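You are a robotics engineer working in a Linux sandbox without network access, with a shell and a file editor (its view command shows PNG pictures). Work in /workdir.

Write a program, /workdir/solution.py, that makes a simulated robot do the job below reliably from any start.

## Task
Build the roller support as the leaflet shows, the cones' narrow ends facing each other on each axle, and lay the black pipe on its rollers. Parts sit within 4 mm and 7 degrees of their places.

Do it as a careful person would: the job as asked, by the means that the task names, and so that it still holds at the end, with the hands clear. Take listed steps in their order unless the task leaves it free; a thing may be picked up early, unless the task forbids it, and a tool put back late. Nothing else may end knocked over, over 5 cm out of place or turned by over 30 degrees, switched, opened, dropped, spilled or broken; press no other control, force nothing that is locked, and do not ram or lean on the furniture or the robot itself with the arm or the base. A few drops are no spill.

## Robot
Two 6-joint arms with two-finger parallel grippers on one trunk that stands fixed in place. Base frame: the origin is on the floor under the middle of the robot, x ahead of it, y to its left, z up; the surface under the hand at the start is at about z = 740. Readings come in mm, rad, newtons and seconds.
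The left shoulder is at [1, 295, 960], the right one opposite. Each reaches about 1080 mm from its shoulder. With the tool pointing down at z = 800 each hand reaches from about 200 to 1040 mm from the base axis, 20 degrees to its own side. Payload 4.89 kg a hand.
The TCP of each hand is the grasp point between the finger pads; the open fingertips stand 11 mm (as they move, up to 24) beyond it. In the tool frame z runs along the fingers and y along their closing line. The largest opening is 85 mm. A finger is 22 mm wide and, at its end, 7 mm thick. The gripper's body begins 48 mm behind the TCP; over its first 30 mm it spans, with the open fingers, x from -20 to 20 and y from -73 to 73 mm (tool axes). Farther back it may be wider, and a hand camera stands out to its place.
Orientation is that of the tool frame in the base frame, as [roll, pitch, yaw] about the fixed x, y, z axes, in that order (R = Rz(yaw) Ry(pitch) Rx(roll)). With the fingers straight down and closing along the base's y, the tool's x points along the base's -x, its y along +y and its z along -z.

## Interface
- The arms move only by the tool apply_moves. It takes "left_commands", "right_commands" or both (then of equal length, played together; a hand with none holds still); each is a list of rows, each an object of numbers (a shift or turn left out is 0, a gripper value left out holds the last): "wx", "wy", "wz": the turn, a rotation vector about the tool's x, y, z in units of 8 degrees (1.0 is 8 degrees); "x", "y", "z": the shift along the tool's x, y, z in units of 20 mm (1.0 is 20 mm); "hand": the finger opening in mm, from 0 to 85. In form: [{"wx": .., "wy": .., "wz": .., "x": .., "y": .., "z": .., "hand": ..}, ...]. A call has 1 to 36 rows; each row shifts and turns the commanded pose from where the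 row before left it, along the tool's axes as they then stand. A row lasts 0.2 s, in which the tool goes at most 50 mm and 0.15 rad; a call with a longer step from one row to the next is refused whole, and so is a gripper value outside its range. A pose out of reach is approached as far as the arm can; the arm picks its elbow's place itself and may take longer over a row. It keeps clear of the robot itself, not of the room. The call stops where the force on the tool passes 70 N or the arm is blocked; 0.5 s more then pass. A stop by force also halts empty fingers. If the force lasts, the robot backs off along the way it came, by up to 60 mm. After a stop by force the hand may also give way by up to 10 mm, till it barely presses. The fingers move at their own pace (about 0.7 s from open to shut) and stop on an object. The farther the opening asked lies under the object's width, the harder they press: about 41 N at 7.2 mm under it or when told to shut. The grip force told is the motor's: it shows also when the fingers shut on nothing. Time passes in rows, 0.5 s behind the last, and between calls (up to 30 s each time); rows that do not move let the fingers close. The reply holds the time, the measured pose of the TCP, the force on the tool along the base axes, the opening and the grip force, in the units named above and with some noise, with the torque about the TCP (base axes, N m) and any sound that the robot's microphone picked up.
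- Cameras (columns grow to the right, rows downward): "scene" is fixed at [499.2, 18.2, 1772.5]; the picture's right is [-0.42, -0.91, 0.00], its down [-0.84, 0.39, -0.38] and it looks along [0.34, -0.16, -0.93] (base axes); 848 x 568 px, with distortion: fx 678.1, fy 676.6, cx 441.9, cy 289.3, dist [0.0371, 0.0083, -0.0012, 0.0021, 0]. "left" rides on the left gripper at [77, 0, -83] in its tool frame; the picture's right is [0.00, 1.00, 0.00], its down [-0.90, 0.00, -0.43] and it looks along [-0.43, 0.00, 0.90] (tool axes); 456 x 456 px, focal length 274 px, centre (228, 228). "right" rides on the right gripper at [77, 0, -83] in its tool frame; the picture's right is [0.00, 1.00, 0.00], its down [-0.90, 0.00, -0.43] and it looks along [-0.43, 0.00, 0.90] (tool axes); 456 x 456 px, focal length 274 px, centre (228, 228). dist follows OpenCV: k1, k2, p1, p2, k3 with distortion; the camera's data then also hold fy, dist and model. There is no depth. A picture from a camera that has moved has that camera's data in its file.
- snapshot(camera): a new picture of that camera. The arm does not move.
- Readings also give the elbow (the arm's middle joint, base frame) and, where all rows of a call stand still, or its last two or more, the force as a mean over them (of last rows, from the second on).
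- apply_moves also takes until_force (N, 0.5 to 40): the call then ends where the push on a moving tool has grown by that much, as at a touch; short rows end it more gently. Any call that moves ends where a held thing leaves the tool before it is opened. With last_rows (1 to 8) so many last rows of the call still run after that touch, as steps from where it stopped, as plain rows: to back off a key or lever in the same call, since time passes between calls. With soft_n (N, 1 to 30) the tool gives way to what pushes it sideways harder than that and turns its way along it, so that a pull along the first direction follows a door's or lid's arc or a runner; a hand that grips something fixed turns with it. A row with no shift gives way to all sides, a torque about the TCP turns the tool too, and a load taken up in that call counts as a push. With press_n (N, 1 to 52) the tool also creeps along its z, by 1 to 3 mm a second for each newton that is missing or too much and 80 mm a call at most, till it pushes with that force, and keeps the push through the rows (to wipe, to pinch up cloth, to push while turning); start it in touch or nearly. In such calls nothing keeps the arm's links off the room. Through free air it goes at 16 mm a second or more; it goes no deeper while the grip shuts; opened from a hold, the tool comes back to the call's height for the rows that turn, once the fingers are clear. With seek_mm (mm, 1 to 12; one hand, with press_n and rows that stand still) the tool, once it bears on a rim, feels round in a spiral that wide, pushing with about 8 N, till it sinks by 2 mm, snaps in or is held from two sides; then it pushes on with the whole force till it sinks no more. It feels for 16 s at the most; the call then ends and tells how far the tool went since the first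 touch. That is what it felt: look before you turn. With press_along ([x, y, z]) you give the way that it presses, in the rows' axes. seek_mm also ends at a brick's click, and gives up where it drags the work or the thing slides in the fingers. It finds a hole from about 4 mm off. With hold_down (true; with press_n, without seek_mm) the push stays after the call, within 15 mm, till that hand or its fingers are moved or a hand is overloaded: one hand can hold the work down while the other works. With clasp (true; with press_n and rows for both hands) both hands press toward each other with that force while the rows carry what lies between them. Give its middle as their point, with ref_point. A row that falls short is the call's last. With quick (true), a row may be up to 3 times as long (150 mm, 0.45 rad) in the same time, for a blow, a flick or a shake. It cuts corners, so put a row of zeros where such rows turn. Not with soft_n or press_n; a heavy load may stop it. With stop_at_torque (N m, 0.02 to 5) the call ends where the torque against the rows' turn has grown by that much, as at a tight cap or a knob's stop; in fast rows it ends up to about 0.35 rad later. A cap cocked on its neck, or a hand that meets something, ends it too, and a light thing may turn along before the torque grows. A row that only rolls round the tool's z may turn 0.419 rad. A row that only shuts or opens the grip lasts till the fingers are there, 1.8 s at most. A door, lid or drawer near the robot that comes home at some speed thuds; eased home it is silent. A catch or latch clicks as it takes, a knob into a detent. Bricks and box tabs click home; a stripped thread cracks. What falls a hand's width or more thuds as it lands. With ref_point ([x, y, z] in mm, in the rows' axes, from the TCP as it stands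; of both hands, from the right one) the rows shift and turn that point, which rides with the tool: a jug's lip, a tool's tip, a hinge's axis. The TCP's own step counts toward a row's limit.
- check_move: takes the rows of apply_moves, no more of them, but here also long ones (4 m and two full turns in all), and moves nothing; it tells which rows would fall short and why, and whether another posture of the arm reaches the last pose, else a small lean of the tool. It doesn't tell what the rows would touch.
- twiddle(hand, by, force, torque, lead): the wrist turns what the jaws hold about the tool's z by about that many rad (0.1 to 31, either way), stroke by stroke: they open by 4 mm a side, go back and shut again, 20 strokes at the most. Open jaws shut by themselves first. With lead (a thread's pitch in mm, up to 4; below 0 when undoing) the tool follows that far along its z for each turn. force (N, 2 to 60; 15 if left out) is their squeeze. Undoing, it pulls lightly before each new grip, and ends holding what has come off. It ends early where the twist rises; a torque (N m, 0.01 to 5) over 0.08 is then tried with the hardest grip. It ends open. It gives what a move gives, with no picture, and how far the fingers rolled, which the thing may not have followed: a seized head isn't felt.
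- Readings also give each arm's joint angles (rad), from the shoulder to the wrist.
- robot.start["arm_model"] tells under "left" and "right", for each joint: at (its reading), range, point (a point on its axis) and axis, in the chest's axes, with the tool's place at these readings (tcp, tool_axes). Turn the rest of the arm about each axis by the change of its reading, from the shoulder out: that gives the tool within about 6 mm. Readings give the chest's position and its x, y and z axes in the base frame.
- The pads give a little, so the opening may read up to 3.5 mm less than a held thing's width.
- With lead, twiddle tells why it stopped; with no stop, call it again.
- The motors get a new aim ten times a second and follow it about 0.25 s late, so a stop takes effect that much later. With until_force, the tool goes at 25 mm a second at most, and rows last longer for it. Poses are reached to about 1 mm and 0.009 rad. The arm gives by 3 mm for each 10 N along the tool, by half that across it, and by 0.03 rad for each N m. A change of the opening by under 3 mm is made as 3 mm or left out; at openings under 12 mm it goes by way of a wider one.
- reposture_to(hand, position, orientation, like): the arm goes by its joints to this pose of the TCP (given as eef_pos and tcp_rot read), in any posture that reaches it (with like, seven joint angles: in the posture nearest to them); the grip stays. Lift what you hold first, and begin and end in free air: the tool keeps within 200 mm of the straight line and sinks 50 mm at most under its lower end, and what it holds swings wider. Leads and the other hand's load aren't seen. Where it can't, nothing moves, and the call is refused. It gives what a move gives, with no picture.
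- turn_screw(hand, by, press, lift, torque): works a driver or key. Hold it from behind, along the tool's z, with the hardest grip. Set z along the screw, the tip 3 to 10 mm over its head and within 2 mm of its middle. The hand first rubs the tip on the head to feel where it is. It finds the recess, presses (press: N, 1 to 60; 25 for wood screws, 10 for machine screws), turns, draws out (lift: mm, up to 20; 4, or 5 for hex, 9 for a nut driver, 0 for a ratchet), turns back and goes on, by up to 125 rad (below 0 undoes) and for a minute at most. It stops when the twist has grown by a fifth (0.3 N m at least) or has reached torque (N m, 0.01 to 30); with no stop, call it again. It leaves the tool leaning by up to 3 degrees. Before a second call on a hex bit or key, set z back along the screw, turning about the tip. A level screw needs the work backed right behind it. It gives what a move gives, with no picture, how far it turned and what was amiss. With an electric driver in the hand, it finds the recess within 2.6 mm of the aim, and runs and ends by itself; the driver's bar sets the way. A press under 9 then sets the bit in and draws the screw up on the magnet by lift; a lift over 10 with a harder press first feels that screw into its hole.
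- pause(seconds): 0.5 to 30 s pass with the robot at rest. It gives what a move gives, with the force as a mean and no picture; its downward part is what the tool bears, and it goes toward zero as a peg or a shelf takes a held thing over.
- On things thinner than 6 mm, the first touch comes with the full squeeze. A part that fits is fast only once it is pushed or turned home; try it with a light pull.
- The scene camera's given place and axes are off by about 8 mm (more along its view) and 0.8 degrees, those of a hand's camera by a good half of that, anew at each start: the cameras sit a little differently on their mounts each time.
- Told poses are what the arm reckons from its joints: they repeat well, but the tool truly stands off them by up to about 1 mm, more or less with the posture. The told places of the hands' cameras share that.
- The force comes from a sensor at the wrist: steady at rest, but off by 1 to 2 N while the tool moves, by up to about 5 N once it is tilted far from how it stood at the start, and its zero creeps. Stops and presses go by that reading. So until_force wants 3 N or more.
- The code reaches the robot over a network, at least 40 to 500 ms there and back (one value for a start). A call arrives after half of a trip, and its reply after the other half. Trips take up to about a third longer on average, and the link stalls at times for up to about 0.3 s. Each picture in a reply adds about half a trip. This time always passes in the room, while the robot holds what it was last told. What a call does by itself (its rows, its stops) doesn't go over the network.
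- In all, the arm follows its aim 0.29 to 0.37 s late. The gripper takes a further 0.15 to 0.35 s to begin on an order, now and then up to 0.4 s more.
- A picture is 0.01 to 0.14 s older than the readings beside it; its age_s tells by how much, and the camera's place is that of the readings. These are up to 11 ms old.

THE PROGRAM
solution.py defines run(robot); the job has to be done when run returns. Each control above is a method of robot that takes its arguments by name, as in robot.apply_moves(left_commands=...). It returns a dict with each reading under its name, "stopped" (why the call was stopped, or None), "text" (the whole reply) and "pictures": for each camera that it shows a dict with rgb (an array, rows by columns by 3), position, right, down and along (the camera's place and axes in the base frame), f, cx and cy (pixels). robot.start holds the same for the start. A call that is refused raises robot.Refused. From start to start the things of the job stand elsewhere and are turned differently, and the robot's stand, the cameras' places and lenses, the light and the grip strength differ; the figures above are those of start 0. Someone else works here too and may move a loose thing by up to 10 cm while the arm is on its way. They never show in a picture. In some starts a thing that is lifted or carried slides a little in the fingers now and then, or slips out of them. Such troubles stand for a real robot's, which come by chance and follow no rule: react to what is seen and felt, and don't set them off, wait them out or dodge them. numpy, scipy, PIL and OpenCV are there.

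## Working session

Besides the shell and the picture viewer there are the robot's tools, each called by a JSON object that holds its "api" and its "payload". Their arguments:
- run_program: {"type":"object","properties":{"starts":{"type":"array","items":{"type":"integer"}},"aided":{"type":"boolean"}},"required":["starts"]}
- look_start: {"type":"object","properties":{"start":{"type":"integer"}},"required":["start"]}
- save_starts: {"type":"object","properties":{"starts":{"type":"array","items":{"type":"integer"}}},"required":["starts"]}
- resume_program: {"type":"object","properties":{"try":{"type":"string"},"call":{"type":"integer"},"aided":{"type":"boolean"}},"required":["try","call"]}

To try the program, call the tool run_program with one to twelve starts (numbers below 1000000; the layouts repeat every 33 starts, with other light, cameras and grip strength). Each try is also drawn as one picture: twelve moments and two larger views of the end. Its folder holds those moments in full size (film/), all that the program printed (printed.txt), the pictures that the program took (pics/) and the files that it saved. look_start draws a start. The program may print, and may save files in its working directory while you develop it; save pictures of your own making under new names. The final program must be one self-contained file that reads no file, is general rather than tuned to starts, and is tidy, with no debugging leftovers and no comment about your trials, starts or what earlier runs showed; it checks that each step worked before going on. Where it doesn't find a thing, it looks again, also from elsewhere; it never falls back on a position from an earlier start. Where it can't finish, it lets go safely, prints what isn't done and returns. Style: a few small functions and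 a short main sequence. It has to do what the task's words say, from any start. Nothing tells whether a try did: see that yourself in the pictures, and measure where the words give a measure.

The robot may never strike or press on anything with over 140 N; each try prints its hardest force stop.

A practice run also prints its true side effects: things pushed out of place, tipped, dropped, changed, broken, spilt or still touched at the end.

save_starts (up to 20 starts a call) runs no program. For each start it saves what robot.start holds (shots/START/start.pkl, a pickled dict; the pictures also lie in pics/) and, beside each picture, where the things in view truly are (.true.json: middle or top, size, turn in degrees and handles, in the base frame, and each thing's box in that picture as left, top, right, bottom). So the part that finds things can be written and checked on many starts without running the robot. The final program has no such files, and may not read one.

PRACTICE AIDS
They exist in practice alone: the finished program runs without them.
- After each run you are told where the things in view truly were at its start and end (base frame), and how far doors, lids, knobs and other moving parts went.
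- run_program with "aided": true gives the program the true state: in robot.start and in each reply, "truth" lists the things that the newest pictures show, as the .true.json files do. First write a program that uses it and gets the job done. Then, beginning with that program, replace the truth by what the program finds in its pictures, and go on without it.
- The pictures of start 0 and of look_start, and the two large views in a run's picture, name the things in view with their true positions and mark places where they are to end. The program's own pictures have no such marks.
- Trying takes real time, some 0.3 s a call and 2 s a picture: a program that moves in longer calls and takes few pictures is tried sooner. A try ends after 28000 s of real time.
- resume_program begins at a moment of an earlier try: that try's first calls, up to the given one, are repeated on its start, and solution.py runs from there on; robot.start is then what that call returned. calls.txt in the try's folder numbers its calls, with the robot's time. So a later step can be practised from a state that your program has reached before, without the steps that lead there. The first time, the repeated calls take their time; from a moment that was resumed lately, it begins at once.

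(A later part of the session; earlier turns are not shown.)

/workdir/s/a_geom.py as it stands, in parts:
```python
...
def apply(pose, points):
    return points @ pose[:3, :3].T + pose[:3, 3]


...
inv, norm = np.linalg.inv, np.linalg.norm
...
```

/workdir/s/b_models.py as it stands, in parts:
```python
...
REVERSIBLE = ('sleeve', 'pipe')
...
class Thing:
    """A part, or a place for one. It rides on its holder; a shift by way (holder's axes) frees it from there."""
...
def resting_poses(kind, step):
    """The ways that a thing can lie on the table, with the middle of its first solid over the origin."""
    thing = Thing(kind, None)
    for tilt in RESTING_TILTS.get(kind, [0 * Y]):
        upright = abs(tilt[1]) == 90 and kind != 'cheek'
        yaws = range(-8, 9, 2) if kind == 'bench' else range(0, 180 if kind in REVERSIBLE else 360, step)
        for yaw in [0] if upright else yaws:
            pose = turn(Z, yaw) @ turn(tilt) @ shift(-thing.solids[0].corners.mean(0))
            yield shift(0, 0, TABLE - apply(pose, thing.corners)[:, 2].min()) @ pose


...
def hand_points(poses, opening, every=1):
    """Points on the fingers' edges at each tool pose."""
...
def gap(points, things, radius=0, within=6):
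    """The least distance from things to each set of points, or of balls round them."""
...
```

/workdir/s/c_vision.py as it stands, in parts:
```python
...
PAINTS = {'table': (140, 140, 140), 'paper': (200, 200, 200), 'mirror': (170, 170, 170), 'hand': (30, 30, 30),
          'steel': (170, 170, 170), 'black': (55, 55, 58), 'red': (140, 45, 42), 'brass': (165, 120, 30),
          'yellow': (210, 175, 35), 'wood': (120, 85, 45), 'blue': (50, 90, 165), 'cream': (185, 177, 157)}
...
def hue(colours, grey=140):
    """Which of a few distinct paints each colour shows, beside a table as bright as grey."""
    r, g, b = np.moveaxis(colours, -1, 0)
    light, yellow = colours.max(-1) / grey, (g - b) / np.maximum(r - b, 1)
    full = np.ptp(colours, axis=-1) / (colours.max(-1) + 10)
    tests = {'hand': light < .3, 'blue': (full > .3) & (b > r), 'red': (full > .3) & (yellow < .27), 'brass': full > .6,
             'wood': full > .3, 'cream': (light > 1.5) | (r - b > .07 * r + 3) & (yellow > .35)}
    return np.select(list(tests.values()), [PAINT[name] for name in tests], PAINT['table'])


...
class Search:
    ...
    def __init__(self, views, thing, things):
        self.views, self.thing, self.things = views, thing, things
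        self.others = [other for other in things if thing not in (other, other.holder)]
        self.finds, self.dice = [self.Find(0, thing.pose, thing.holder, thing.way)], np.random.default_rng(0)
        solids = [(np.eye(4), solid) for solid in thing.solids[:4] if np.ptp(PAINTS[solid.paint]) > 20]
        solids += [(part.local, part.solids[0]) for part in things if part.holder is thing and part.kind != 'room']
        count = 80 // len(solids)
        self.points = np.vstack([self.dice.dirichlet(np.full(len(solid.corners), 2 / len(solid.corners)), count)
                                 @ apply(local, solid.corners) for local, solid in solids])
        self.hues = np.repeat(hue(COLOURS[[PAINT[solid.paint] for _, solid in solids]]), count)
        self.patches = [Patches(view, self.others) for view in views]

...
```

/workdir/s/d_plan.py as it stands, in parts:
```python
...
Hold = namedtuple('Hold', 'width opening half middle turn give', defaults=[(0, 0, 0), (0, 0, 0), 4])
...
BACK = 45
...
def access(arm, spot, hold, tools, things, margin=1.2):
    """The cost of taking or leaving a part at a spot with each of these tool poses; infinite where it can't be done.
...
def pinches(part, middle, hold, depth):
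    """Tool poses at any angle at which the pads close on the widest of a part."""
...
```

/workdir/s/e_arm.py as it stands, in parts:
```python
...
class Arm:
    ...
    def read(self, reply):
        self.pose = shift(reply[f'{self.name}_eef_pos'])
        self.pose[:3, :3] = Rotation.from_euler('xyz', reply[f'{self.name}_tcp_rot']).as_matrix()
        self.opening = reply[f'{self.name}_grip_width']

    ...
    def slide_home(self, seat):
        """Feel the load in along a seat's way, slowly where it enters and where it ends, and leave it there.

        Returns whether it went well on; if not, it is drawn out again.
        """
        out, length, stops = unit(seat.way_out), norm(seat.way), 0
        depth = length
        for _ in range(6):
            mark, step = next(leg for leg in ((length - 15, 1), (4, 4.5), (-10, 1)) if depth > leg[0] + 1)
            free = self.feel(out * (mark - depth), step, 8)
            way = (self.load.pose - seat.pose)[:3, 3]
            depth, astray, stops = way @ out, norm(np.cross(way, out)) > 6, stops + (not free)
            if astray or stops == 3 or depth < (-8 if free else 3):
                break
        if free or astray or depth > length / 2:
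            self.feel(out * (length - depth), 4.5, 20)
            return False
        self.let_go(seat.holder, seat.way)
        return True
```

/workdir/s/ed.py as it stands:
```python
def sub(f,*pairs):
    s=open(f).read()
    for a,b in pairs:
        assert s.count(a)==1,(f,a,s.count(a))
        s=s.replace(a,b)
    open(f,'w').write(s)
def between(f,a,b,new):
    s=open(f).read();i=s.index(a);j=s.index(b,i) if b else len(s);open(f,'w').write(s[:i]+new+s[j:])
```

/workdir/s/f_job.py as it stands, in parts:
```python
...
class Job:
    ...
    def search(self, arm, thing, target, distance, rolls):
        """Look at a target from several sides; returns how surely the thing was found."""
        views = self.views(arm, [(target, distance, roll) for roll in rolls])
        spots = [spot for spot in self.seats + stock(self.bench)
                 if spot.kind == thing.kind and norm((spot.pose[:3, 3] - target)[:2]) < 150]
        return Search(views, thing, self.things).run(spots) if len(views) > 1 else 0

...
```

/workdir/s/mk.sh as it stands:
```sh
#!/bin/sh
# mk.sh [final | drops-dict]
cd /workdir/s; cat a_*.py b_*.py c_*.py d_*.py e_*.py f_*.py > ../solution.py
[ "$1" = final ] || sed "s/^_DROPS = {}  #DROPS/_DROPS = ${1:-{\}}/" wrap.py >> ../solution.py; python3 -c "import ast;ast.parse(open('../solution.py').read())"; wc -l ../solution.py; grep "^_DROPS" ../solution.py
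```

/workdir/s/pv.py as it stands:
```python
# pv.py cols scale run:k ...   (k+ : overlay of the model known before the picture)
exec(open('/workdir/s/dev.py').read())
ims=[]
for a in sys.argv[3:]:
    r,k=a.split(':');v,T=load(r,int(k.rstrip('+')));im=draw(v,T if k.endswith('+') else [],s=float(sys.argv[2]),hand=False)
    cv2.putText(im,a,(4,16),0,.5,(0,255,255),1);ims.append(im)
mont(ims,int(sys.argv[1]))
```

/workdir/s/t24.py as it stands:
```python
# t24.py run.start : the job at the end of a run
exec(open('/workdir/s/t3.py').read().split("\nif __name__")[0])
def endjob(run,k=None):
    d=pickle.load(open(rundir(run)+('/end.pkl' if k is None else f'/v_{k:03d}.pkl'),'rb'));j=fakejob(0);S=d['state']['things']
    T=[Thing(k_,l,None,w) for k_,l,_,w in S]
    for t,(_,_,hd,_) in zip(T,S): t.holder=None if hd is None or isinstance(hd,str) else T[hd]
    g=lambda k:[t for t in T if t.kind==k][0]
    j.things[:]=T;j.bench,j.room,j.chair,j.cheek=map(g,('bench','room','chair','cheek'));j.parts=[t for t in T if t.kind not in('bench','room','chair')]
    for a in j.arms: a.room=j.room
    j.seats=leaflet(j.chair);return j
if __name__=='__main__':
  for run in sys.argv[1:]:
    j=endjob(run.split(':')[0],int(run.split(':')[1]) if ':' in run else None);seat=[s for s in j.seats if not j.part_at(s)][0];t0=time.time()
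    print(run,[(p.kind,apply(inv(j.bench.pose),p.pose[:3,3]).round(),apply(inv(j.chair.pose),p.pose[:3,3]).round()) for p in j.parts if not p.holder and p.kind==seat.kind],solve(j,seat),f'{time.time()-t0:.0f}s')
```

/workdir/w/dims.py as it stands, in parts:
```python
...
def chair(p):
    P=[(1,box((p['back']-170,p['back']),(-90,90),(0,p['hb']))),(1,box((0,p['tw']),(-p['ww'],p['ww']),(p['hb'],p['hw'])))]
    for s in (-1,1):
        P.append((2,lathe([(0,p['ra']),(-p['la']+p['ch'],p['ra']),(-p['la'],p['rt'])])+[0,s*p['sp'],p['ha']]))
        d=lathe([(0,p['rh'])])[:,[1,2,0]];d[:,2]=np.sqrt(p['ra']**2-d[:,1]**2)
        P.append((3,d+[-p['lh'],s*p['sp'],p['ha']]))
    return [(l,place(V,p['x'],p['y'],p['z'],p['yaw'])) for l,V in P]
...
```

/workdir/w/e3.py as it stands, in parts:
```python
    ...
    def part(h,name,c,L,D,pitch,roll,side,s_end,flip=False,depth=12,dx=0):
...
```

```bash
cd /workdir/s; python3 chk.py 33; grep -h height ../runs/033*/log.txt
```

```text
== 033_start21 OK  1.3 1.3 1.1 1.2 1.0 1.1 1.3 1.2 1.3/0 0.5/6 0.6/3 1.3/-1 
  234.9 cone R0.2 !slide_home 
  474.5 sleeve R9.3 SLIP snd Xtravel [p47 sleeve 0.85 e1 t0/180] [p50 sleeve 0.87 e1 t0/180] 
  580.6 sleeve L9.6 Xput [p61 sleeve 0.83 e1 t90/92] [p64 sleeve 0.76 e1 t90/90] 
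== 033_start22 OK  1.3 1.3 1.2 1.2 1.2 1.2 1.1 1.1 1.4/0 0.3/2 0.8/5 0.7/1 
  530.6 pin R2.7 DROP snd Xput [p55 pin 0.64 e1 t90/90] [p58 pin 0.69 e0 t90/90] 
  667.2 pin R3.7 DROP snd Xput [p70 pin 0.75 e2 t90/90] [p73 pin 0.72 e2 t90/90] 
== 033_start23 unaided Stopped, as the pipe is lost. Not fitted: pipe
  504.5 cheek L0.8 Xput [p54 cheek 0.81 e1 t0/1] [p57 cheek 0.87 e1 t0/0] 
  683.9 pin L2.6 DROP snd Xput [p69 pin 0.62 e1 t90/90] [p72 pin 0.75 e1 t90/90] 
  968.3 pipe R1.0 DROP Xput [p96 pipe 0.06 e187 t86/88] [p98 pipe 0.18 e172 t86/89] [p100 pipe 0.19 e192 t86/64] [p102 pipe 0.00 e192 t86/64] [p104 pipe 0.05 e190 t86/64] [p106 pipe 0.00 e190 t86/64] [p108 pipe 0.06 e187 t86/89] [p110 pipe 0.18 e137 t86/64] [p112 pipe 0.41 e186 t86/90] [p115 pipe 0.30 e186 t86/90] [p117 pipe 0.00 e186 t86/90] [p119 pipe 0.07 e181 t86/90] [p121 pipe 0.00 e181 t86/90] Xfind_again
== 033_start24 OK  1.5 1.3 1.3 1.1 1.3 1.3 1.1 1.1 1.3/0 0.7/5 1.2/5 1.7/3 
  199.5 cone R0.6 SLIP snd Xtravel [p27 cone 0.77 e5 t8/180] [p30 cone 0.78 e1 t8/172] 
== 033_start25 OK  1.5 1.1 1.2 1.1 1.1 1.0 1.7 1.1 1.4/0 0.7/4 1.0/6 0.8/0 
  574.5 pin R2.8 SLIP snd Xtravel [p59 pin 0.59 e1 t90/90] [p62 pin 0.66 e2 t90/90] 
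== 033_start26 BAD 1.1 1.3 1.1 1.3 1.1 1.3 1.2 1.2 1.4/0 1.5/3 49.0/90 297.5/-88 Stopped, as no hand can bring a pin. Not fitted: pin, pipe
  144.2 sleeve R3.2 unseen:p19:sleeve Xput [p26 sleeve 0.75 e1 t90/90] [p29 sleeve 0.66 e1 t90/90] 
  615.5 cheek R0.2 DROP Xput [p61 cheek 0.39 e33 t0/7] [p64 cheek 0.94 e2 t0/0] 
  788.6 pin R4.1 DROP snd Xput [p76 pin 0.65 e24 t90/90] [p79 pin 0.65 e0 t90/90] 
  900.2 pin R5.2 Xplan
== 033_start27 OK  1.3 1.1 1.5 1.2 2.7 2.0 2.3 2.2 2.6/0 0.9/5 1.2/5 2.5/0 
  247.5 cone R0.1 SLIP snd Xtravel [p31 cone 0.86 e1 t0/180] [p34 cone 0.84 e1 t0/180] 
  402.7 cone R11.0 Xput [p49 cone 0.89 e2 t90/90] [p52 cone 0.95 e1 t90/92] 
  696.7 sleeve R8.3 Xput [p75 sleeve 0.83 e2 t90/89] [p78 sleeve 0.87 e1 t90/90] 
  823.8 cheek R0.2 DROP Xput [p86 cheek 0.77 e1 t0/1] [p89 cheek 0.87 e0 t0/1] 
  975.8 pin R3.0 DROP snd Xput [p101 pin 0.55 e2 t90/90] [p104 pin 0.54 e2 t90/90] 
  1229.9 pipe R1.0 DROP Xput [p124 pipe 0.87 e1 t90/90] [p127 pipe 0.87 e1 t90/90]
== 033_start28 OK  1.3 1.4 1.0 1.1 1.1 1.0 1.1 1.1 1.9/0 0.3/3 0.7/4 1.2/0 
  444.7 sleeve R9.7 Xput [p50 sleeve 0.81 e0 t90/90] [p53 sleeve 0.89 e1 t90/91] 
  565.9 cheek R0.6 DROP snd Xput [p61 cheek 0.97 e2 t90/90] [p64 cheek 0.97 e2 t90/90] 
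  786.5 pin R3.0 DROP snd Xput [p80 pin 0.73 e2 t90/90] [p83 pin 0.74 e2 t90/90] 
  1035.6 pipe R1.0 DROP Xput [p103 pipe 0.36 e188 t90/90] [p106 pipe 0.72 e2 t90/91] 
 748.8 c248   height [0 0 -0.1] err[1.0 0.1 -0.4] tilt0/0
 516.2 c189   height [0 0 0.3] err[1.4 -0.6 -0.4] tilt0/0
 550.4 c197   height [0 0 0.1] err[-0.1 -0.5 -0.4] tilt0/0
 670.3 c240   height [0 0 -0.8] err[0.4 -0.3 -0.4] tilt0/0
 745.3 c236   height [0 0 -0.2] err[-0.1 0 -0.4] tilt0/0
 515.3 c191   height [0 0 -0.3] err[0.7 0.6 -0.4] tilt0/0
 772.6 c242   height [0 0 0] err[1.7 0.8 -0.4] tilt0/0
 960.2 c309   height [0 0 -0.7] err[-0.7 -0.1 -0.4] tilt0/0
 772.9 c260   height [0.1 0 -0.2] err[0 0.8 -0.4] tilt0/0
```

```bash
cd /workdir/s; sed -n '/PLAN cheek/,/PLAN pipe/p' ../runs/033_start23/log.txt | cut -c1-200 | grep -v "search p.* chair" | head -60; echo; sed -n '/DROP pin/,$p' ../runs/033_start26/log.txt | cut -c1-200; python3 pv.py 3 1.1 33.23:96 33.23:111 33.23:112 33.23:114+ 33.26:81+ 33.27:52+
```

```text
 504.5 c183 PLAN cheek left cost 0.8 hold 0 from [787.4 148.4 785.0] to [749.6 -140.7 795.7] held [0 0 -2.0] axis [-1.0 0 0.3] 1.4s
 516.9 c186   see p44 cheek 0.88[0.3 0.1 0 0 0 0.1] 0.88[0.3 0.1 0 0 0 0.1] -> err[-0.5 1.9 0.5] tilt0/0 
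 541.7 c193   held p45 cheek 0.58[-1.3 -0.2 0 0 0 0] 1  err[0.5 -0.8 0.9] tilt0/0
 541.7 c193   see p45 chair 0.72[-0.7 0.1 0 0 0 -0.1] 0.74[-0.8 0.1 0 0 0 -0.1] -> err[-0.8 1.2 0.5] tilt0/0 
 547.3 c195   held p46 cheek 0.90[0 -0.7 0 0 0 0] 1  err[0 -0.9 0.1] tilt0/0
 550.4 c197   STOP left row 6 (left hand): the force on the tool changed by as much [781.0, -141.5, 793.7] F [0.7, -2.1, 0.6] w 6.0
 550.4 c197   height [0 0 0.1] err[-0.1 -0.5 -0.4] tilt0/0
 554.6 c199   STOP left row 12 (left hand): the force on the tool changed by as muc [772.9, -142.7, 794.5] F [0.8, -2.0, -2.3] w 6.0
 558.2 c201   STOP left row 3 (left hand): the force on the tool changed by as much [759.8, -142.9, 794.7] F [1.6, -1.6, -3.4] w 6.0
 559.4 c202   STOP left row 2 (left hand): the force on the tool changed by as much [759.4, -142.9, 794.8] F [0.9, -1.8, -2.0] w 6.0
 559.4 c202   home F [0.9, -1.8, -2.0] off [-9.1 0.7 0.5] axis [1.0 0 0]
 564.5 c206   see p47 cheek 0.78[0 -0.5 0 0 0 -0.1] 0.85[-0.5 -0.5 0.2 0 2.2 -0.1] -> err[-0.2 -1.0 1.8] tilt0/0 
 564.5 c206  TROUBLE in put Missing the cheek is not where it was
 637.1 c228 PLAN cheek right cost 0.2 hold 0 from [758.8 -141.7 794.5] to [750.1 -142.2 795.7] held [0 0 -2.0] axis [1.0 0 0] 0.1s
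 645.5 c230   see p58 cheek 0.85[0 -0.3 0 0 0 0] 0.85[0.1 -0.3 0.5 0.1 -0.2 0.1] -> err[-0.3 -0.3 0.1] tilt0/0 
 661.5 c236   held p59 cheek 0.82[0 -0.1 0 0 0 0] 1  err[-0.3 0.3 -0.3] tilt0/0
 661.5 c236   see p59 chair 0.90[0.1 0 0 0 0 0] 0.91[0.1 0.1 0 0 0 0] -> err[-0.8 0.2 0.5] tilt0/0 
 667.1 c238   held p60 cheek 0.80[0.1 0.3 0 0 0 0] 1  err[-0.1 -0.3 -0.3] tilt0/0
 670.3 c240   STOP right row 6 (right hand): the force on the tool changed by as muc [781.5, -142.2, 792.1] F [0.4, 0.3, 0.2] w 6.0
 670.3 c240   height [0 0 -0.8] err[0.4 -0.3 -0.4] tilt0/0
 678.5 c244   STOP right row 8 (right hand): the force on the tool changed by as muc [750.5, -141.9, 793.0] F [1.0, -0.2, -2.8] w 6.0
 678.5 c244   home F [1.0, -0.2, -2.8] off [-0.2 -0.1 0.3] axis [1.0 0 0]
 683.9 c248   see p61 cheek 0.73[0 0.1 0 0 0 0.2] 0.78[0.2 -0.1 -0.1 -0.9 -0.7 0.2] -> err[-0.6 -0.1 1.5] tilt0/0 
 683.9 c248 PLAN pin left cost 2.6 hold 0 from [689.4 301.2 774.5] to [760.9 -92.2 802.0] held [10.5 0 28.3] axis [0.1 0 1.0] 0.9s
 692.9 c251   see p62 pin 0.87[-0.5 0.1 0 0 0 -0.1] 0.87[-1.3 0.1 -0.3 -0.2 -0.7 -0.1] -> err[-0.6 0.9 1.0] tilt180/180 
 708.8 c256 DROP pin at [717.6 201.4 869.0]
 710.1 c257   SOUND ['heard: thud']
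 710.1 c257  TROUBLE in put Missing the pin is not where it was
 767.7 c275   search p69 pin 0.62 [718.3 211.8 748.0 0 0 -95.1] None err[-0.7 0.8 0] tilt90/90 1.8s
 784.8 c281   search p72 pin 0.75 [718.5 211.5 748.0 0 0 -95.0] None err[-0.5 0.5 0] tilt90/90 1.5s
 784.8 c281 PLAN pin left cost 2.6 hold ANY from [718.5 211.5 748.0] to [795.9 30.8 748.0] held [-18.7 -12.0 20.7] axis [-0.6 -0.8 0] 2.7s
 792.1 c283   see p73 pin 0.54[0 0.2 0 0 0 0] 0.60[-0.9 0.3 0 0 0 0.5] -> err[-0.4 0.5 0] tilt90/90 
 811.3 c289   held p74 pin 0.70[-0.3 -0.1 0 0 0 0] 1  err[0.1 2.0 -0.4] tilt90/90
 816.4 c291   held p75 pin 0.77[-0.5 0.2 0 0 0 0] 1  err[-0.3 1.3 0.4] tilt90/90
 820.3 c293   STOP left row 10 (left hand): the force on the tool changed by as muc [791.0, 53.0, 768.8] F [-0.4, -1.7, 0.3] w 20.3
 825.6 c297   see p76 pin 0.64[0 0 0 0 0 0] 0.69[0.2 0.1 0 0 0 0.9] -> err[-0.2 1.3 -0.1] tilt90/90 
 825.6 c297 PLAN pin left cost 4.1 hold 0 from [795.8 31.3 747.9] to [734.0 30.8 748.0] held [-15.0 0 19.4] axis [-1.0 0 0] 1.2s
 829.9 c299   see p77 pin 0.60[0.1 0 0 0 0 0] 0.63[0.1 -0.2 0 0 0 -1.0] -> err[-0.2 1.2 -0.1] tilt90/90 
 849.2 c305   held p78 pin 0.58[0.9 1.0 0 0 0 0] 1  err[-1.7 0.2 0.2] tilt91/90
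 854.3 c307   held p79 pin 0.45[1.0 0.9 0 0 0 0] 6  err[-1.5 0.4 -0.4] tilt91/90
 858.9 c309   STOP left row 12 (left hand): the force on the tool changed by as muc [719.6, 30.5, 766.9] F [0.9, -1.0, 1.4] w 15.1
 864.2 c313   see p80 pin 0.42[0 0.4 0 0 0 0] 0.69[0.5 0.9 0 0 0 0.3] -> err[-0.7 1.4 -0.3] tilt90/90 
 864.2 c313 PLAN pin right cost 14.2 hold 0 from [734.3 31.4 747.7] to [760.4 -92.2 802.0] held [1.5 0 34.4] axis [0.5 0 0.9] 0.8s
 878.1 c317   see p81 pin 0.20[-0.2 -0.4 0 0 0 0] 0.67[-0.8 -2.1 0 0 0 -1.6] -> err[-1.4 -0.7 -0.3] tilt90/90 
 898.1 c323   held p82 pin 0.63[0 0.6 0.8 0 0 0] 1  err[-0.1 0.2 1.4] tilt179/180
 898.1 c323   see p82 chair 0.64[0.3 -0.3 0 0 0 0.1] 0.64[0.4 -0.6 0 0 0 0.1] -> err[-1.5 0.6 0.5] tilt0/0 
 901.7 c325   held p83 pin 0.41[0 0.5 0.6 0 0 0] 6  err[-0.5 -0.6 1.2] tilt179/180
 910.3 c329   STOP right row 8 (right hand): the force on the tool changed by as muc [771.8, -103.1, 833.9] F [1.5, -0.3, 1.3] w 15.6
 910.3 c329   home F [1.5, -0.3, 1.3] off [-0.4 0 1.7] axis [1.0 0 0]
 915.5 c333   see p84 pin 0.52[0.7 0.3 0 0 0 -0.2] 0.80[1.2 1.0 -1.0 0 -1.5 -1.6] -> err[-0.7 0.9 0.4] tilt175/178 
 915.5 c333 PLAN pin left cost 3.8 hold 0 from [749.4 300.8 774.5] to [759.1 -191.5 802.0] held [11.7 0 27.3] axis [0.4 0 0.9] 0.3s
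 925.0 c336   see p85 pin 0.77[0 0.1 0 0 0 -0.1] 0.85[0.8 0 1.0 0.1 -0.7 -0.6] -> err[-0.4 1.0 0.5] tilt180/180 
 950.7 c343   held p86 pin 0.65[0 -0.8 0.4 0 0 0] 1  err[0.2 0.2 -0.3] tilt180/180
 950.7 c343   see p86 chair 0.84[-0.4 -0.7 0 0 0 0.2] 0.83[-0.5 -0.6 0 0 0 0.2] -> err[-1.2 1.6 0.5] tilt0/0 
 954.1 c345   held p87 pin 0.64[0 -0.8 0.4 0 0 0] 1  err[-0.6 0.7 -0.4] tilt180/180
 963.1 c349   STOP left row 11 (left hand): the force on the tool changed by as muc [758.9, -190.9, 831.1] F [0.3, -1.2, 1.8] w 16.1
 963.1 c349   home F [0.3, -1.2, 1.8] off [0.8 0.5 0.3] axis [1.0 0 0]
 968.3 c353   see p88 pin 0.21[0.5 0 0 0 0 0] 0.87[0.9 -1.2 -0.7 -0.1 -0.5 4.5] -> err[0.9 1.3 -0.5] tilt175/175 
 968.3 c353 PLAN pipe right cost 1.0 hold 0 from [715.0 -359.1 769.5] to [699.1 -140.2 835.7] held [0 0 1.7] axis [-1.0 0 0] 0.4s

 823.5 c258 DROP pin at [828.4 -193.8 867.9]
 825.3 c259   SOUND ['heard: thud']
 825.3 c259  TROUBLE in put Missing the pin is not where it was
 837.9 c265   search p71 chair 0.88 [834.5 -45.6 740.0 0 0 87.7] None err[0.6 0.5 0.5] tilt0/0 4.6s
 860.1 c271   search p74 chair 0.92 [834.4 -45.9 740.0 0 0 87.8] None err[0.6 0.2 0.5] tilt0/0 7.9s
 880.4 c275   search p76 pin 0.65 [791.4 -138.8 758.0 0 0 92.4] None err[-16.6 16.2 -4.0] tilt90/90 2.2s
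 900.2 c281   search p79 pin 0.65 [808.0 -155.1 762.1 -4.4 0.3 2.1] None err[0 -0.1 0.1] tilt90/90 3.2s
 900.2 c281 PLAN pin right cost 5.2 hold 0 from [750.8 301.4 774.5] to [880.2 -156.8 802.0] held [5.7 0 30.8] axis [0.4 0 0.9] 6.7s
 917.2 c283   see p80 pin 0.74[-0.6 0 0 0 0 0] 0.74[0.2 0.4 0.5 0 0 -0.5] -> err[0.7 1.1 1.1] tilt180/180 
 945.7 c290   held p81 pin 0.72[0 -0.7 0.2 0 0 0] 1  err[0.4 0.3 0.4] tilt180/180
 945.7 c290   see p81 chair 0.48[0 -0.3 0 0 0 0] 0.50[0 -0.5 0 0 0 -0.1] -> err[0.8 0.3 0.5] tilt0/0 
 949.8 c292   held p82 pin 0.58[0 0.4 -0.4 0 0 0] 1  err[0.8 1.2 0.1] tilt180/180
 960.1 c296   STOP right row 9 (right hand): the force on the tool changed by as muc [879.8, -162.8, 833.8] F [-0.1, -0.6, 2.0] w 15.1
 960.1 c296   home F [-0.1, -0.6, 2.0] off [0.2 0.5 0.8] axis [1.0 0 0]
 966.2 c300   see p83 pin 0.87[0.1 0.2 0 0 0 -0.2] 0.86[1.4 0.3 -0.3 0.2 -0.5 -2.0] -> err[1.2 1.6 0.7] tilt177/180 
 966.2 c300  TROUBLE in plan Trouble no hand can bring a pin
```

View /workdir/w/m0.png

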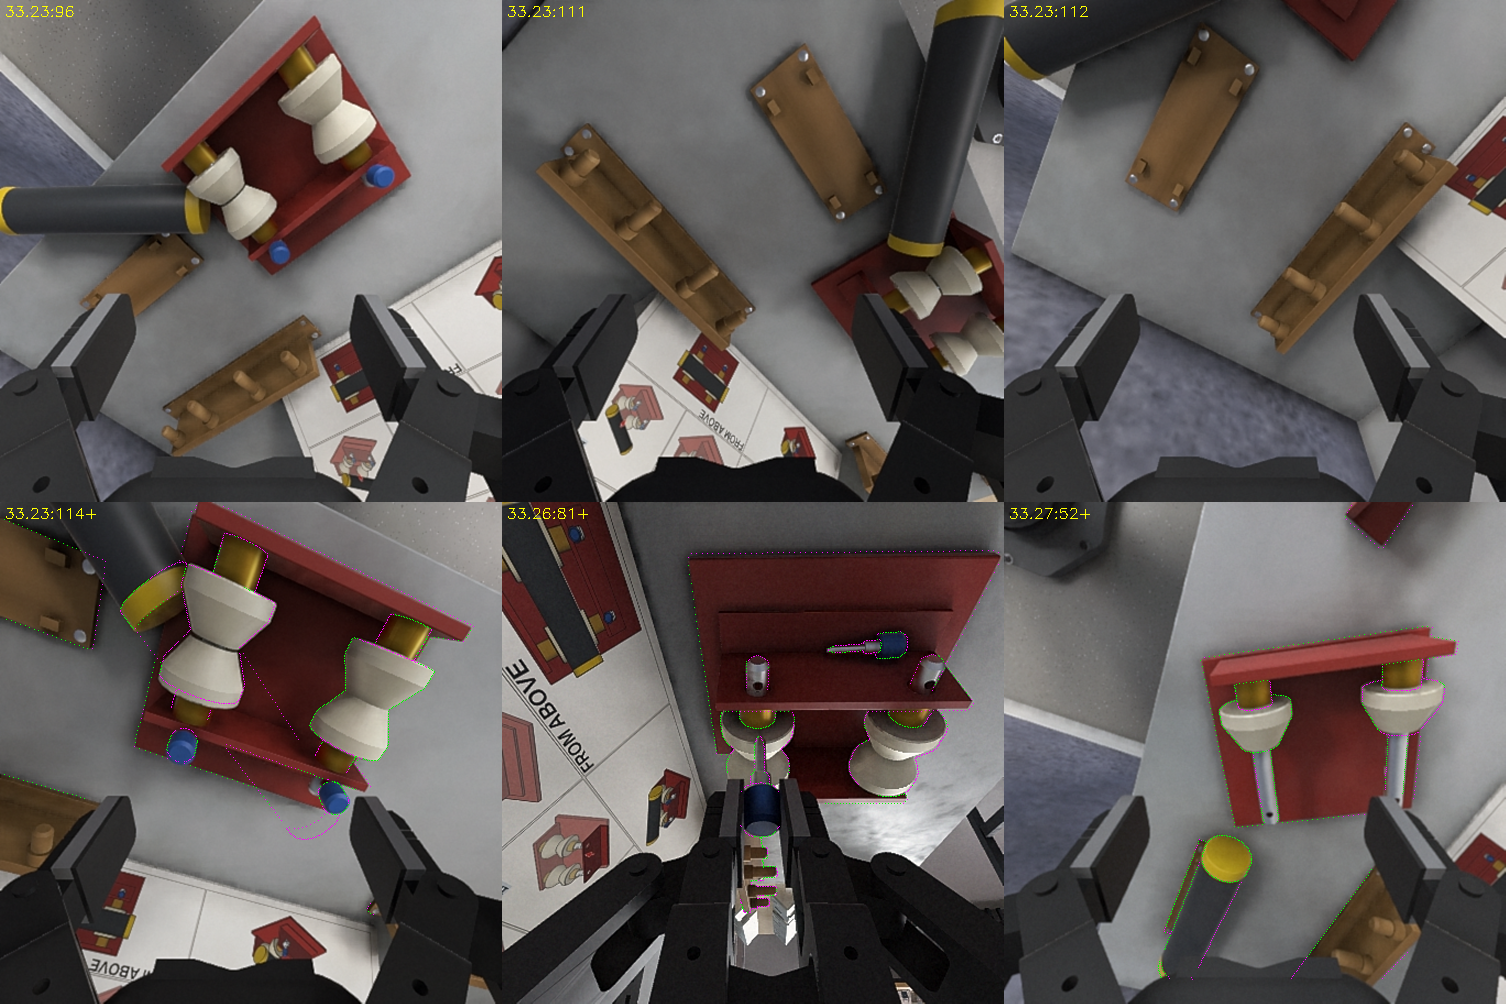

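```bash
cd /workdir/s; cat t23.py; tail -n 6 ../runs/033_start27/log.txt | cut -c1-200; cat > /tmp/e.py <<'EOF'
exec(open('ed.py').read())
sub('c_vision.py',("""'wood': full > .3, 'cream': (light > 1.5) | (r - b > .07 * r + 3) & (yellow > .35)}""",
"""'wood': full > .3, 'cream': (light > 1.5) | (r - b > .07 * r + 3) & (yellow > .35), 'black': light < .6}"""),
("if np.ptp(PAINTS[solid.paint]) > 20]","if solid.paint not in ('steel', 'mirror')]"))
sub('b_models.py',("range(0, 180 if kind in REVERSIBLE else 360, step)","range(0, 180 if kind == 'sleeve' else 360, step)"))
sub('e_arm.py',("for _ in range(6):","for _ in range(7):"),("stops == 3","stops == 4"))
EOF
python3 /tmp/e.py; python3 t23.py 33.23:95,96:pipe 33.23:97,98:pipe 33.23:111,112:pipe 33.23:113,114,115:pipe 33.28:102,103:pipe 33.28:104,105,106:pipe 33.27:123,124:pipe
```

```text
# t23.py run.start k0,k1 kind : repeat a search
exec(open('/workdir/s/dev.py').read())
def research(run,ks,kind):
    V=[load(run,k) for k in ks];T=V[0][1];views=[v for v,_ in V]
    t=[t for t in T if t.kind==kind and not t.holder];t=t[0] if t else None
    t0=time.time();s=Search(views,t,T).run();c=apply(t.pose,(t.corners.min(0)+t.corners.max(0))/2)
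    print(run,ks,f'{s:.2f}',c.round(1),t.pose[:3,0].round(2),f'{time.time()-t0:.0f}s');return views,T,t
if __name__=='__main__':
    for a in sys.argv[1:]:
        run,ks,kind=a.split(':');research(run,list(map(int,ks.split(','))),kind)
1264.2 c410 DROP pipe at [739.6 -153.5 869.7]
1265.9 c411  TROUBLE in put Missing the pipe is not where it was
1277.5 c417   search p119 chair 0.90 [716.8 -109.6 740.0 0 0 118.6] None err[-0.9 0.5 0.5] tilt0/0 3.1s
1297.2 c423   search p122 chair 0.87 [716.8 -109.4 740.0 0 0 118.6] None err[-0.8 0.6 0.5] tilt0/0 6.3s
1315.5 c427   search p124 pipe 0.87 [739.5 -153.2 834.1 0 -1.3 -151.4] chair err[-0.5 0.8 0.1] tilt90/90 1.0s
1333.3 c433   search p127 pipe 0.87 [739.2 -153.3 833.9 -0.4 1.7 -151.4] chair err[-0.8 0.7 -0.1] tilt90/90 0.9s
33.23 [95, 96] 0.63 [ 633.  -303.4  767.9] [-0.62 -0.78 -0.07] 2sTraceback (most recent call last):
  File "/workdir/s/t23.py", line 10, in <module>
    run,ks,kind=a.split(':');research(run,list(map(int,ks.split(','))),kind)
                             ~~~~~~~~^^^^^^^^^^^^^^^^^^^^^^^^^^^^^^^^^^^^^^^
  File "/workdir/s/t23.py", line 6, in research
    t0=time.time();s=Search(views,t,T).run();c=apply(t.pose,(t.corners.min(0)+t.corners.max(0))/2)
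                     ~~~~~~^^^^^^^^^^^
  File "/workdir/s/c_vision.py", line 238, in __init__
    self.finds, self.dice = [self.Find(0, thing.pose, thing.holder, thing.way)], np.random.default_rng(0)
                                          ^^^^^^^^^^
AttributeError: 'NoneType' object has no attribute 'pose'
```

```bash
cd /workdir/s; sed -i 's/t=t\[0\] if t else None/t=t[0] if t else [t for t in T if t.kind==kind][-1]/' t23.py; python3 t23.py 33.23:97,98:pipe 33.23:111,112:pipe 33.23:113,114,115:pipe 33.28:102,103:pipe 33.28:104,105,106:pipe 33.27:123,124:pipe; python3 t24.py 33.26; cat t17.py
```

```text
33.23 [97, 98] 0.64 [ 633.9 -305.8  774.1] [-0.61 -0.79 -0.  ] 1s
33.23 [111, 112] 0.74 [ 633.2 -303.1  767.5] [-0.62 -0.78 -0.07] 1s
33.23 [113, 114, 115] 0.64 [ 633.7 -303.7  766.9] [-0.62 -0.78 -0.07] 4s
33.28 [102, 103] 0.77 [ 833.7 -326.9  764.4] [ 0.93 -0.37  0.  ] 1s
33.28 [104, 105, 106] 0.74 [ 833.  -328.3  764.4] [-0.92  0.38  0.  ] 2s
33.27 [123, 124] 0.79 [ 739.5 -153.2  834.1] [ 0.88  0.48 -0.  ] 2s
33.26 [('pin', array([-89., -66.,  22.]), array([-110.,   23.,   22.]))] NONE 6s
# coverage of rescue plans: t17.py seed count [kinds]
exec(open('/workdir/s/t3.py').read().split("\nif __name__")[0])
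def case(n,kinds=None):
    rng=np.random.default_rng(n);i=int(rng.integers(33));j=fakejob(i)
    while True:
        k=int(rng.integers(12))
        if not kinds or j.seats[k].kind in kinds: break
    order={'sleeve':[1,2,0,3],'cone':[5,4,6,7],'cheek':[11],'pin':[8,9],'pipe':[10]}
    for seat in j.seats[:k]:
        j.parts[order[seat.kind].pop(0)].settle(seat.pose,j.chair,seat.way)
    seat=j.seats[k];p=j.parts[order[seat.kind][0]];a=p.pose[:3,3]+p.way_out;b=seat.pose[:3,3]+seat.way_out
    others=[t for t in j.things if t is not p];R=list(resting_poses(p.kind,15))
    tilts=RESTING_TILTS.get(p.kind,[0*Y]);w={'sleeve':[.55,.45],'cone':[.1,.6,.3],'pin':[.95,.05],'cheek':[.35,.6,.025,.025],'pipe':[1]}[p.kind]
    for _ in range(200):
        t=np.clip(rng.uniform(-.8,1.05),0,1);c=(a+t*(b-a)+rng.normal(size=3)*30)*(1,1,0);ti=rng.choice(len(w),p=w)
        pose=turn(Z,rng.uniform(0,360))@turn(tilts[ti])@shift(-p.solids[0].corners.mean(0))
        pose=shift(c+(TABLE-apply(pose,p.corners)[:,2].min())*Z)@pose
        l=apply(inv(j.bench.pose),c)
        if not(-275<l[0]<60 and -490<l[1]<445): continue
        grid=np.vstack([p.corners]+[g[(g@s.normals.T<s.limits+.1).all(1)] for s in p.solids for g in [np.array(list(product(*np.linspace(s.low,s.high,9).T)))]])
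        for h in (0,6,10):
            if gap(apply(shift(0,0,h)@pose,grid),others)>-.2:
                if h and gap(apply(shift(0,0,h-1)@pose,p.corners.mean(0)[None]*0+p.solids[0].corners.mean(0))*(1,1,0)+(TABLE+h-1)*Z,others)>0: break
                p.settle(shift(0,0,h)@pose);return j,seat,p,f'{n} L{i} s{k} {p.kind} t{ti} h{h} b{l[:2].round()} c{apply(inv(j.chair.pose),c)[:2].round()}'
if __name__=='__main__':
  for n in map(int,sys.argv[1].split(',')) if ',' in sys.argv[1] else range(int(sys.argv[1]),int(sys.argv[1])+int(sys.argv[2])):
    j,seat,p,txt=case(n,sys.argv[3:]);t0=time.time();r=solve(j,seat);k=j.seats.index(seat)
    last=max(i for i,s in enumerate(j.seats) if s.kind==p.kind)
    if r=='NONE' and last>k:
        for s in j.seats[k:last]: [q for q in j.parts if q.kind==s.kind and q.holder is j.bench][0].settle(s.pose,j.chair,s.way)
        r+=' later:'+solve(j,j.seats[last])
    print(txt,r,f'{time.time()-t0:.0f}s',flush=True)
```

```bash
cd /workdir/s; cat > t27.py <<'EOF'
exec(open('/workdir/s/t24.py').read().split("\nif __name__")[0])
j=endjob(sys.argv[1]);part=[p for p in j.parts if not p.holder][0];things=[t for t in j.things if t is not part]
middle=apply(part.pose, part.solids[0].corners.mean(0))
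for width, depth in product(range(10, 53, 7), (-3,0, 3, 7)):
    hold = Hold(width, width + 6, 0, give=16); tools = pinches(part, middle, hold, depth)
    if not len(tools): continue
    g=gap(hand_points(tools,hold.opening),things)
    b=g.argmax();print(width,depth,len(tools),(g>0).sum(),g.max().round(1),(inv(j.chair.pose)@tools[b])[:3,1:3].T.round(2).tolist(),[access(a,Thing('pin',part.pose,way=-BACK*tools[:,:3,2]),hold,tools,things,0).min().round(1) for a in j.arms])
EOF
python3 t27.py 33.26
```

```text
17 -3 72 0 -2.8 [[-0.95, -0.1, -0.28], [0.26, -0.75, -0.61]] [np.float64(inf), np.float64(inf)]
17 0 252 0 -1.4 [[0.93, 0.22, -0.28], [0.0, -0.8, -0.61]] [np.float64(inf), np.float64(inf)]
17 3 252 0 -1.8 [[1.0, 0.04, 0.0], [0.04, -0.95, -0.31]] [np.float64(inf), np.float64(inf)]
17 7 244 0 -2.1 [[1.0, 0.04, 0.0], [0.04, -0.95, -0.31]] [np.float64(inf), np.float64(inf)]
24 0 378 0 -1.6 [[-0.97, 0.22, 0.0], [0.05, 0.2, -0.98]] [np.float64(inf), np.float64(inf)]
24 3 634 0 -2.1 [[0.97, -0.22, 0.0], [0.09, 0.4, -0.91]] [np.float64(inf), np.float64(inf)]
24 7 722 0 -0.9 [[0.88, -0.47, 0.0], [0.1, 0.18, -0.98]] [np.float64(inf), np.float64(inf)]
31 -3 6 0 -5.7 [[-0.22, -0.97, 0.0], [-0.2, 0.05, -0.98]] [np.float64(inf), np.float64(inf)]
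31 0 104 0 -0.7 [[0.53, -0.85, 0.0], [-0.0, -0.0, -1.0]] [np.float64(inf), np.float64(inf)]
31 3 180 0 -0.7 [[0.53, -0.85, 0.0], [-0.0, -0.0, -1.0]] [np.float64(inf), np.float64(inf)]
31 7 324 0 -0.7 [[0.53, -0.85, 0.0], [-0.0, -0.0, -1.0]] [np.float64(inf), np.float64(inf)]
38 0 32 0 -3.4 [[0.82, -0.55, -0.13], [0.51, 0.82, -0.28]] [np.float64(inf), np.float64(inf)]
38 3 32 0 -3.9 [[-0.82, 0.55, 0.13], [0.51, 0.82, -0.28]] [np.float64(inf), np.float64(inf)]
38 7 32 0 -4.8 [[0.79, -0.59, 0.13], [0.6, 0.75, -0.28]] [np.float64(inf), np.float64(inf)]
45 0 46 0 -3.0 [[0.73, -0.68, 0.0], [0.59, 0.63, -0.5]] [np.float64(inf), np.float64(inf)]
45 3 64 0 -2.9 [[0.65, -0.75, -0.13], [0.7, 0.66, -0.28]] [np.float64(inf), np.float64(inf)]
45 7 64 0 -3.5 [[0.73, -0.68, 0.0], [0.59, 0.63, -0.5]] [np.float64(inf), np.float64(inf)]
52 -3 80 0 -1.9 [[-0.19, 0.97, 0.13], [0.93, 0.22, -0.28]] [np.float64(inf), np.float64(inf)]
52 0 256 0 -2.0 [[-0.29, 0.96, 0.0], [0.91, 0.28, -0.31]] [np.float64(inf), np.float64(inf)]
52 3 326 2 0.6 [[-0.04, 1.0, 0.0], [0.95, 0.04, -0.31]] [np.float64(inf), np.float64(inf)]
52 7 346 0 -1.3 [[-0.29, 0.96, 0.0], [0.0, 0.0, -1.0]] [np.float64(inf), np.float64(inf)]
```

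```bash
cd /workdir/s; cat > t28.py <<'EOF'
import glob,re,sys
for d in sorted(glob.glob('/workdir/runs/0*')):
    try: L=open(d+'/log.txt').read().split('\n')
    except Exception: continue
    if int(d.split('/')[-1][:3])<int(sys.argv[1]): continue
    for i,l in enumerate(L):
        if 'left the tool' in l:
            p=[x for x in L[:i] if 'PLAN' in x][-1];s=[x for x in L[:i] if ' see ' in x][-1];n=[x for x in L[i:] if 'PLAN' in x or 'Trouble' in x][:1]
            print(d.split('/')[-1],p.split()[3],'dt %.0f'%(float(l.split()[0])-float(s.split()[0])),re.search(r'from (\[.*?\]) to (\[.*?\])',p).groups(),'at',re.search(r'\[.*?\]',l)[0],'->',n and (re.search(r'from (\[.*?\])',n[0]) or [0,n[0]])[1])
EOF
python3 t28.py 15
```

```text
017_start1 sleeve dt 4 ('[886.6 246.8 794.4]', '[787.6 41.1 795.0]') at [779.5, 95.5, 812.0] ->  410.4 c166  TROUBLE in plan Trouble no hand can bring a sleeve
017_start2 sleeve dt 10 ('[936.3 -373.0 794.4]', '[731.2 -194.4 795.0]') at [883.4, -331.0, 874.6] ->  122.0 c45  TROUBLE in find_again Trouble the sleeve is lost
018_start1 sleeve dt 10 ('[891.0 -323.5 794.4]', '[698.7 -49.1 795.0]') at [855.6, -323.4, 852.8] -> [807.0 -323.9 752.0]
018_start2 sleeve dt 2 ('[934.8 -373.1 794.4]', '[730.5 -193.7 795.0]') at [752.5, -62.6, 845.9] ->  126.3 c43  TROUBLE in plan Trouble no hand can bring a sleeve
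018_start3 cone dt 16 ('[881.0 -514.0 794.4]', '[840.5 -107.6 795.0]') at [802.0, -311.9, 880.1] ->  455.8 c168  TROUBLE in find_again Trouble the cone is lost
018_start4 cone dt 20 ('[881.4 -465.1 794.4]', '[821.9 -214.0 795.0]') at [855.8, -124.7, 881.4] -> [905.2 -85.6 760.6]
018_start4 cone dt 11 ('[882.9 185.0 794.4]', '[833.6 -185.6 795.0]') at [853.4, 182.5, 879.6] -> [858.1 210.9 755.0]
018_start5 cone dt 8 ('[879.4 105.0 794.4]', '[822.0 -223.5 795.0]') at [847.8, 102.7, 803.5] -> [840.6 117.0 755.0]
019_start3 cone dt 16 ('[881.4 135.7 794.4]', '[811.5 -101.3 795.0]') at [795.3, 35.4, 880.8] ->  337.7 c126  TROUBLE in plan Trouble no hand can bring a cone
019_start5 sleeve dt 12 ('[890.1 -322.1 794.4]', '[877.8 -229.6 795.0]') at [852.0, -321.3, 875.3] -> [774.9 -299.4 749.0]
019_start5 cone dt 16 ('[880.3 105.1 794.4]', '[822.7 -223.3 795.0]') at [821.6, 20.6, 883.0] ->  338.0 c126  TROUBLE in plan Trouble no hand can bring a cone
023_start2 cheek dt 12 ('[808.4 69.7 793.8]', '[795.0 -113.4 795.7]') at [796.9, 69.3, 887.1] -> [796.6 17.5 743.0]
023_start2 cheek dt 14 ('[669.1 111.6 815.0]', '[794.9 -113.5 795.7]') at [797.7, -101.3, 880.4] -> [796.0 -100.0 794.5]
023_start5 cheek dt 13 ('[664.0 -41.4 785.0]', '[793.5 -169.4 795.7]') at [706.3, -97.2, 887.8] -> [799.3 -73.4 751.4]
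025_start8 sleeve dt 12 ('[786.5 -301.4 762.0]', '[868.6 -206.6 795.0]') at [779.7, -305.4, 821.2] ->  265.9 c85  TROUBLE in plan Trouble no hand can bring a sleeve
027_start1 cone dt 19 ('[880.7 105.3 794.4]', '[691.2 6.2 795.0]') at [679.8, 91.3, 870.4] -> [642.7 149.6 757.7]
028_start15 cone dt 22 ('[881.3 154.8 794.4]', '[722.7 -147.0 795.0]') at [712.9, -32.3, 871.9] -> [698.3 2.6 755.0]
030_start12 sleeve dt 17 ('[887.2 43.2 794.4]', '[838.6 -226.7 795.0]') at [838.3, -33.5, 872.1] -> [852.1 -12.2 752.0]
030_start12 sleeve dt 18 ('[852.1 -12.2 752.0]', '[838.6 -226.6 795.0]') at [827.7, -85.2, 874.3] -> [836.8 -86.8 762.0]
030_start12 cone dt 86 ('[871.6 -3.9 759.5]', '[734.1 -181.4 795.0]') at [745.0, -117.3, 917.0] -> [799.8 -83.0 765.0]
030_start8 cone dt 17 ('[881.4 -434.2 794.4]', '[852.3 -221.1 795.0]') at [828.2, -390.3, 871.0] -> [794.6 -412.2 755.0]
030_start9 sleeve dt 12 ('[938.0 -525.9 794.4]', '[874.3 -206.7 795.0]') at [897.5, -520.9, 847.3] ->  495.0 c164  TROUBLE in find_again Trouble the sleeve is lost
032_start18 cone dt 20 ('[881.8 -435.2 794.4]', '[745.9 -172.0 795.0]') at [848.2, -178.0, 871.3] -> [900.7 -187.3 759.5]
032_start18 pin dt 17 ('[749.8 200.5 774.5]', '[816.6 -276.4 802.0]') at [787.0, 34.8, 898.8] -> [736.5 13.8 748.0]
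033_start21 sleeve dt 18 ('[937.0 196.3 794.4]', '[806.6 -158.2 795.0]') at [880.1, 59.2, 877.2] -> [812.8 127.9 749.0]
033_start24 cone dt 23 ('[931.0 -436.3 794.4]', '[911.8 -117.5 795.0]') at [928.1, -217.0, 874.1] -> [935.7 -320.0 758.8]
033_start25 pin dt 18 ('[750.2 149.6 774.5]', '[725.1 -185.1 802.0]') at [717.7, -79.6, 899.1] -> [761.4 -98.9 748.0]
033_start27 cone dt 21 ('[880.7 -464.3 794.4]', '[689.0 -162.6 795.0]') at [797.8, -307.9, 867.8] -> [851.4 -442.1 755.0]
```

```bash
cd /workdir/s; ./mk.sh "dict.fromkeys(range(8), .5)"
```

```text
1354 ../solution.py
_DROPS = dict.fromkeys(range(8), .5)
```

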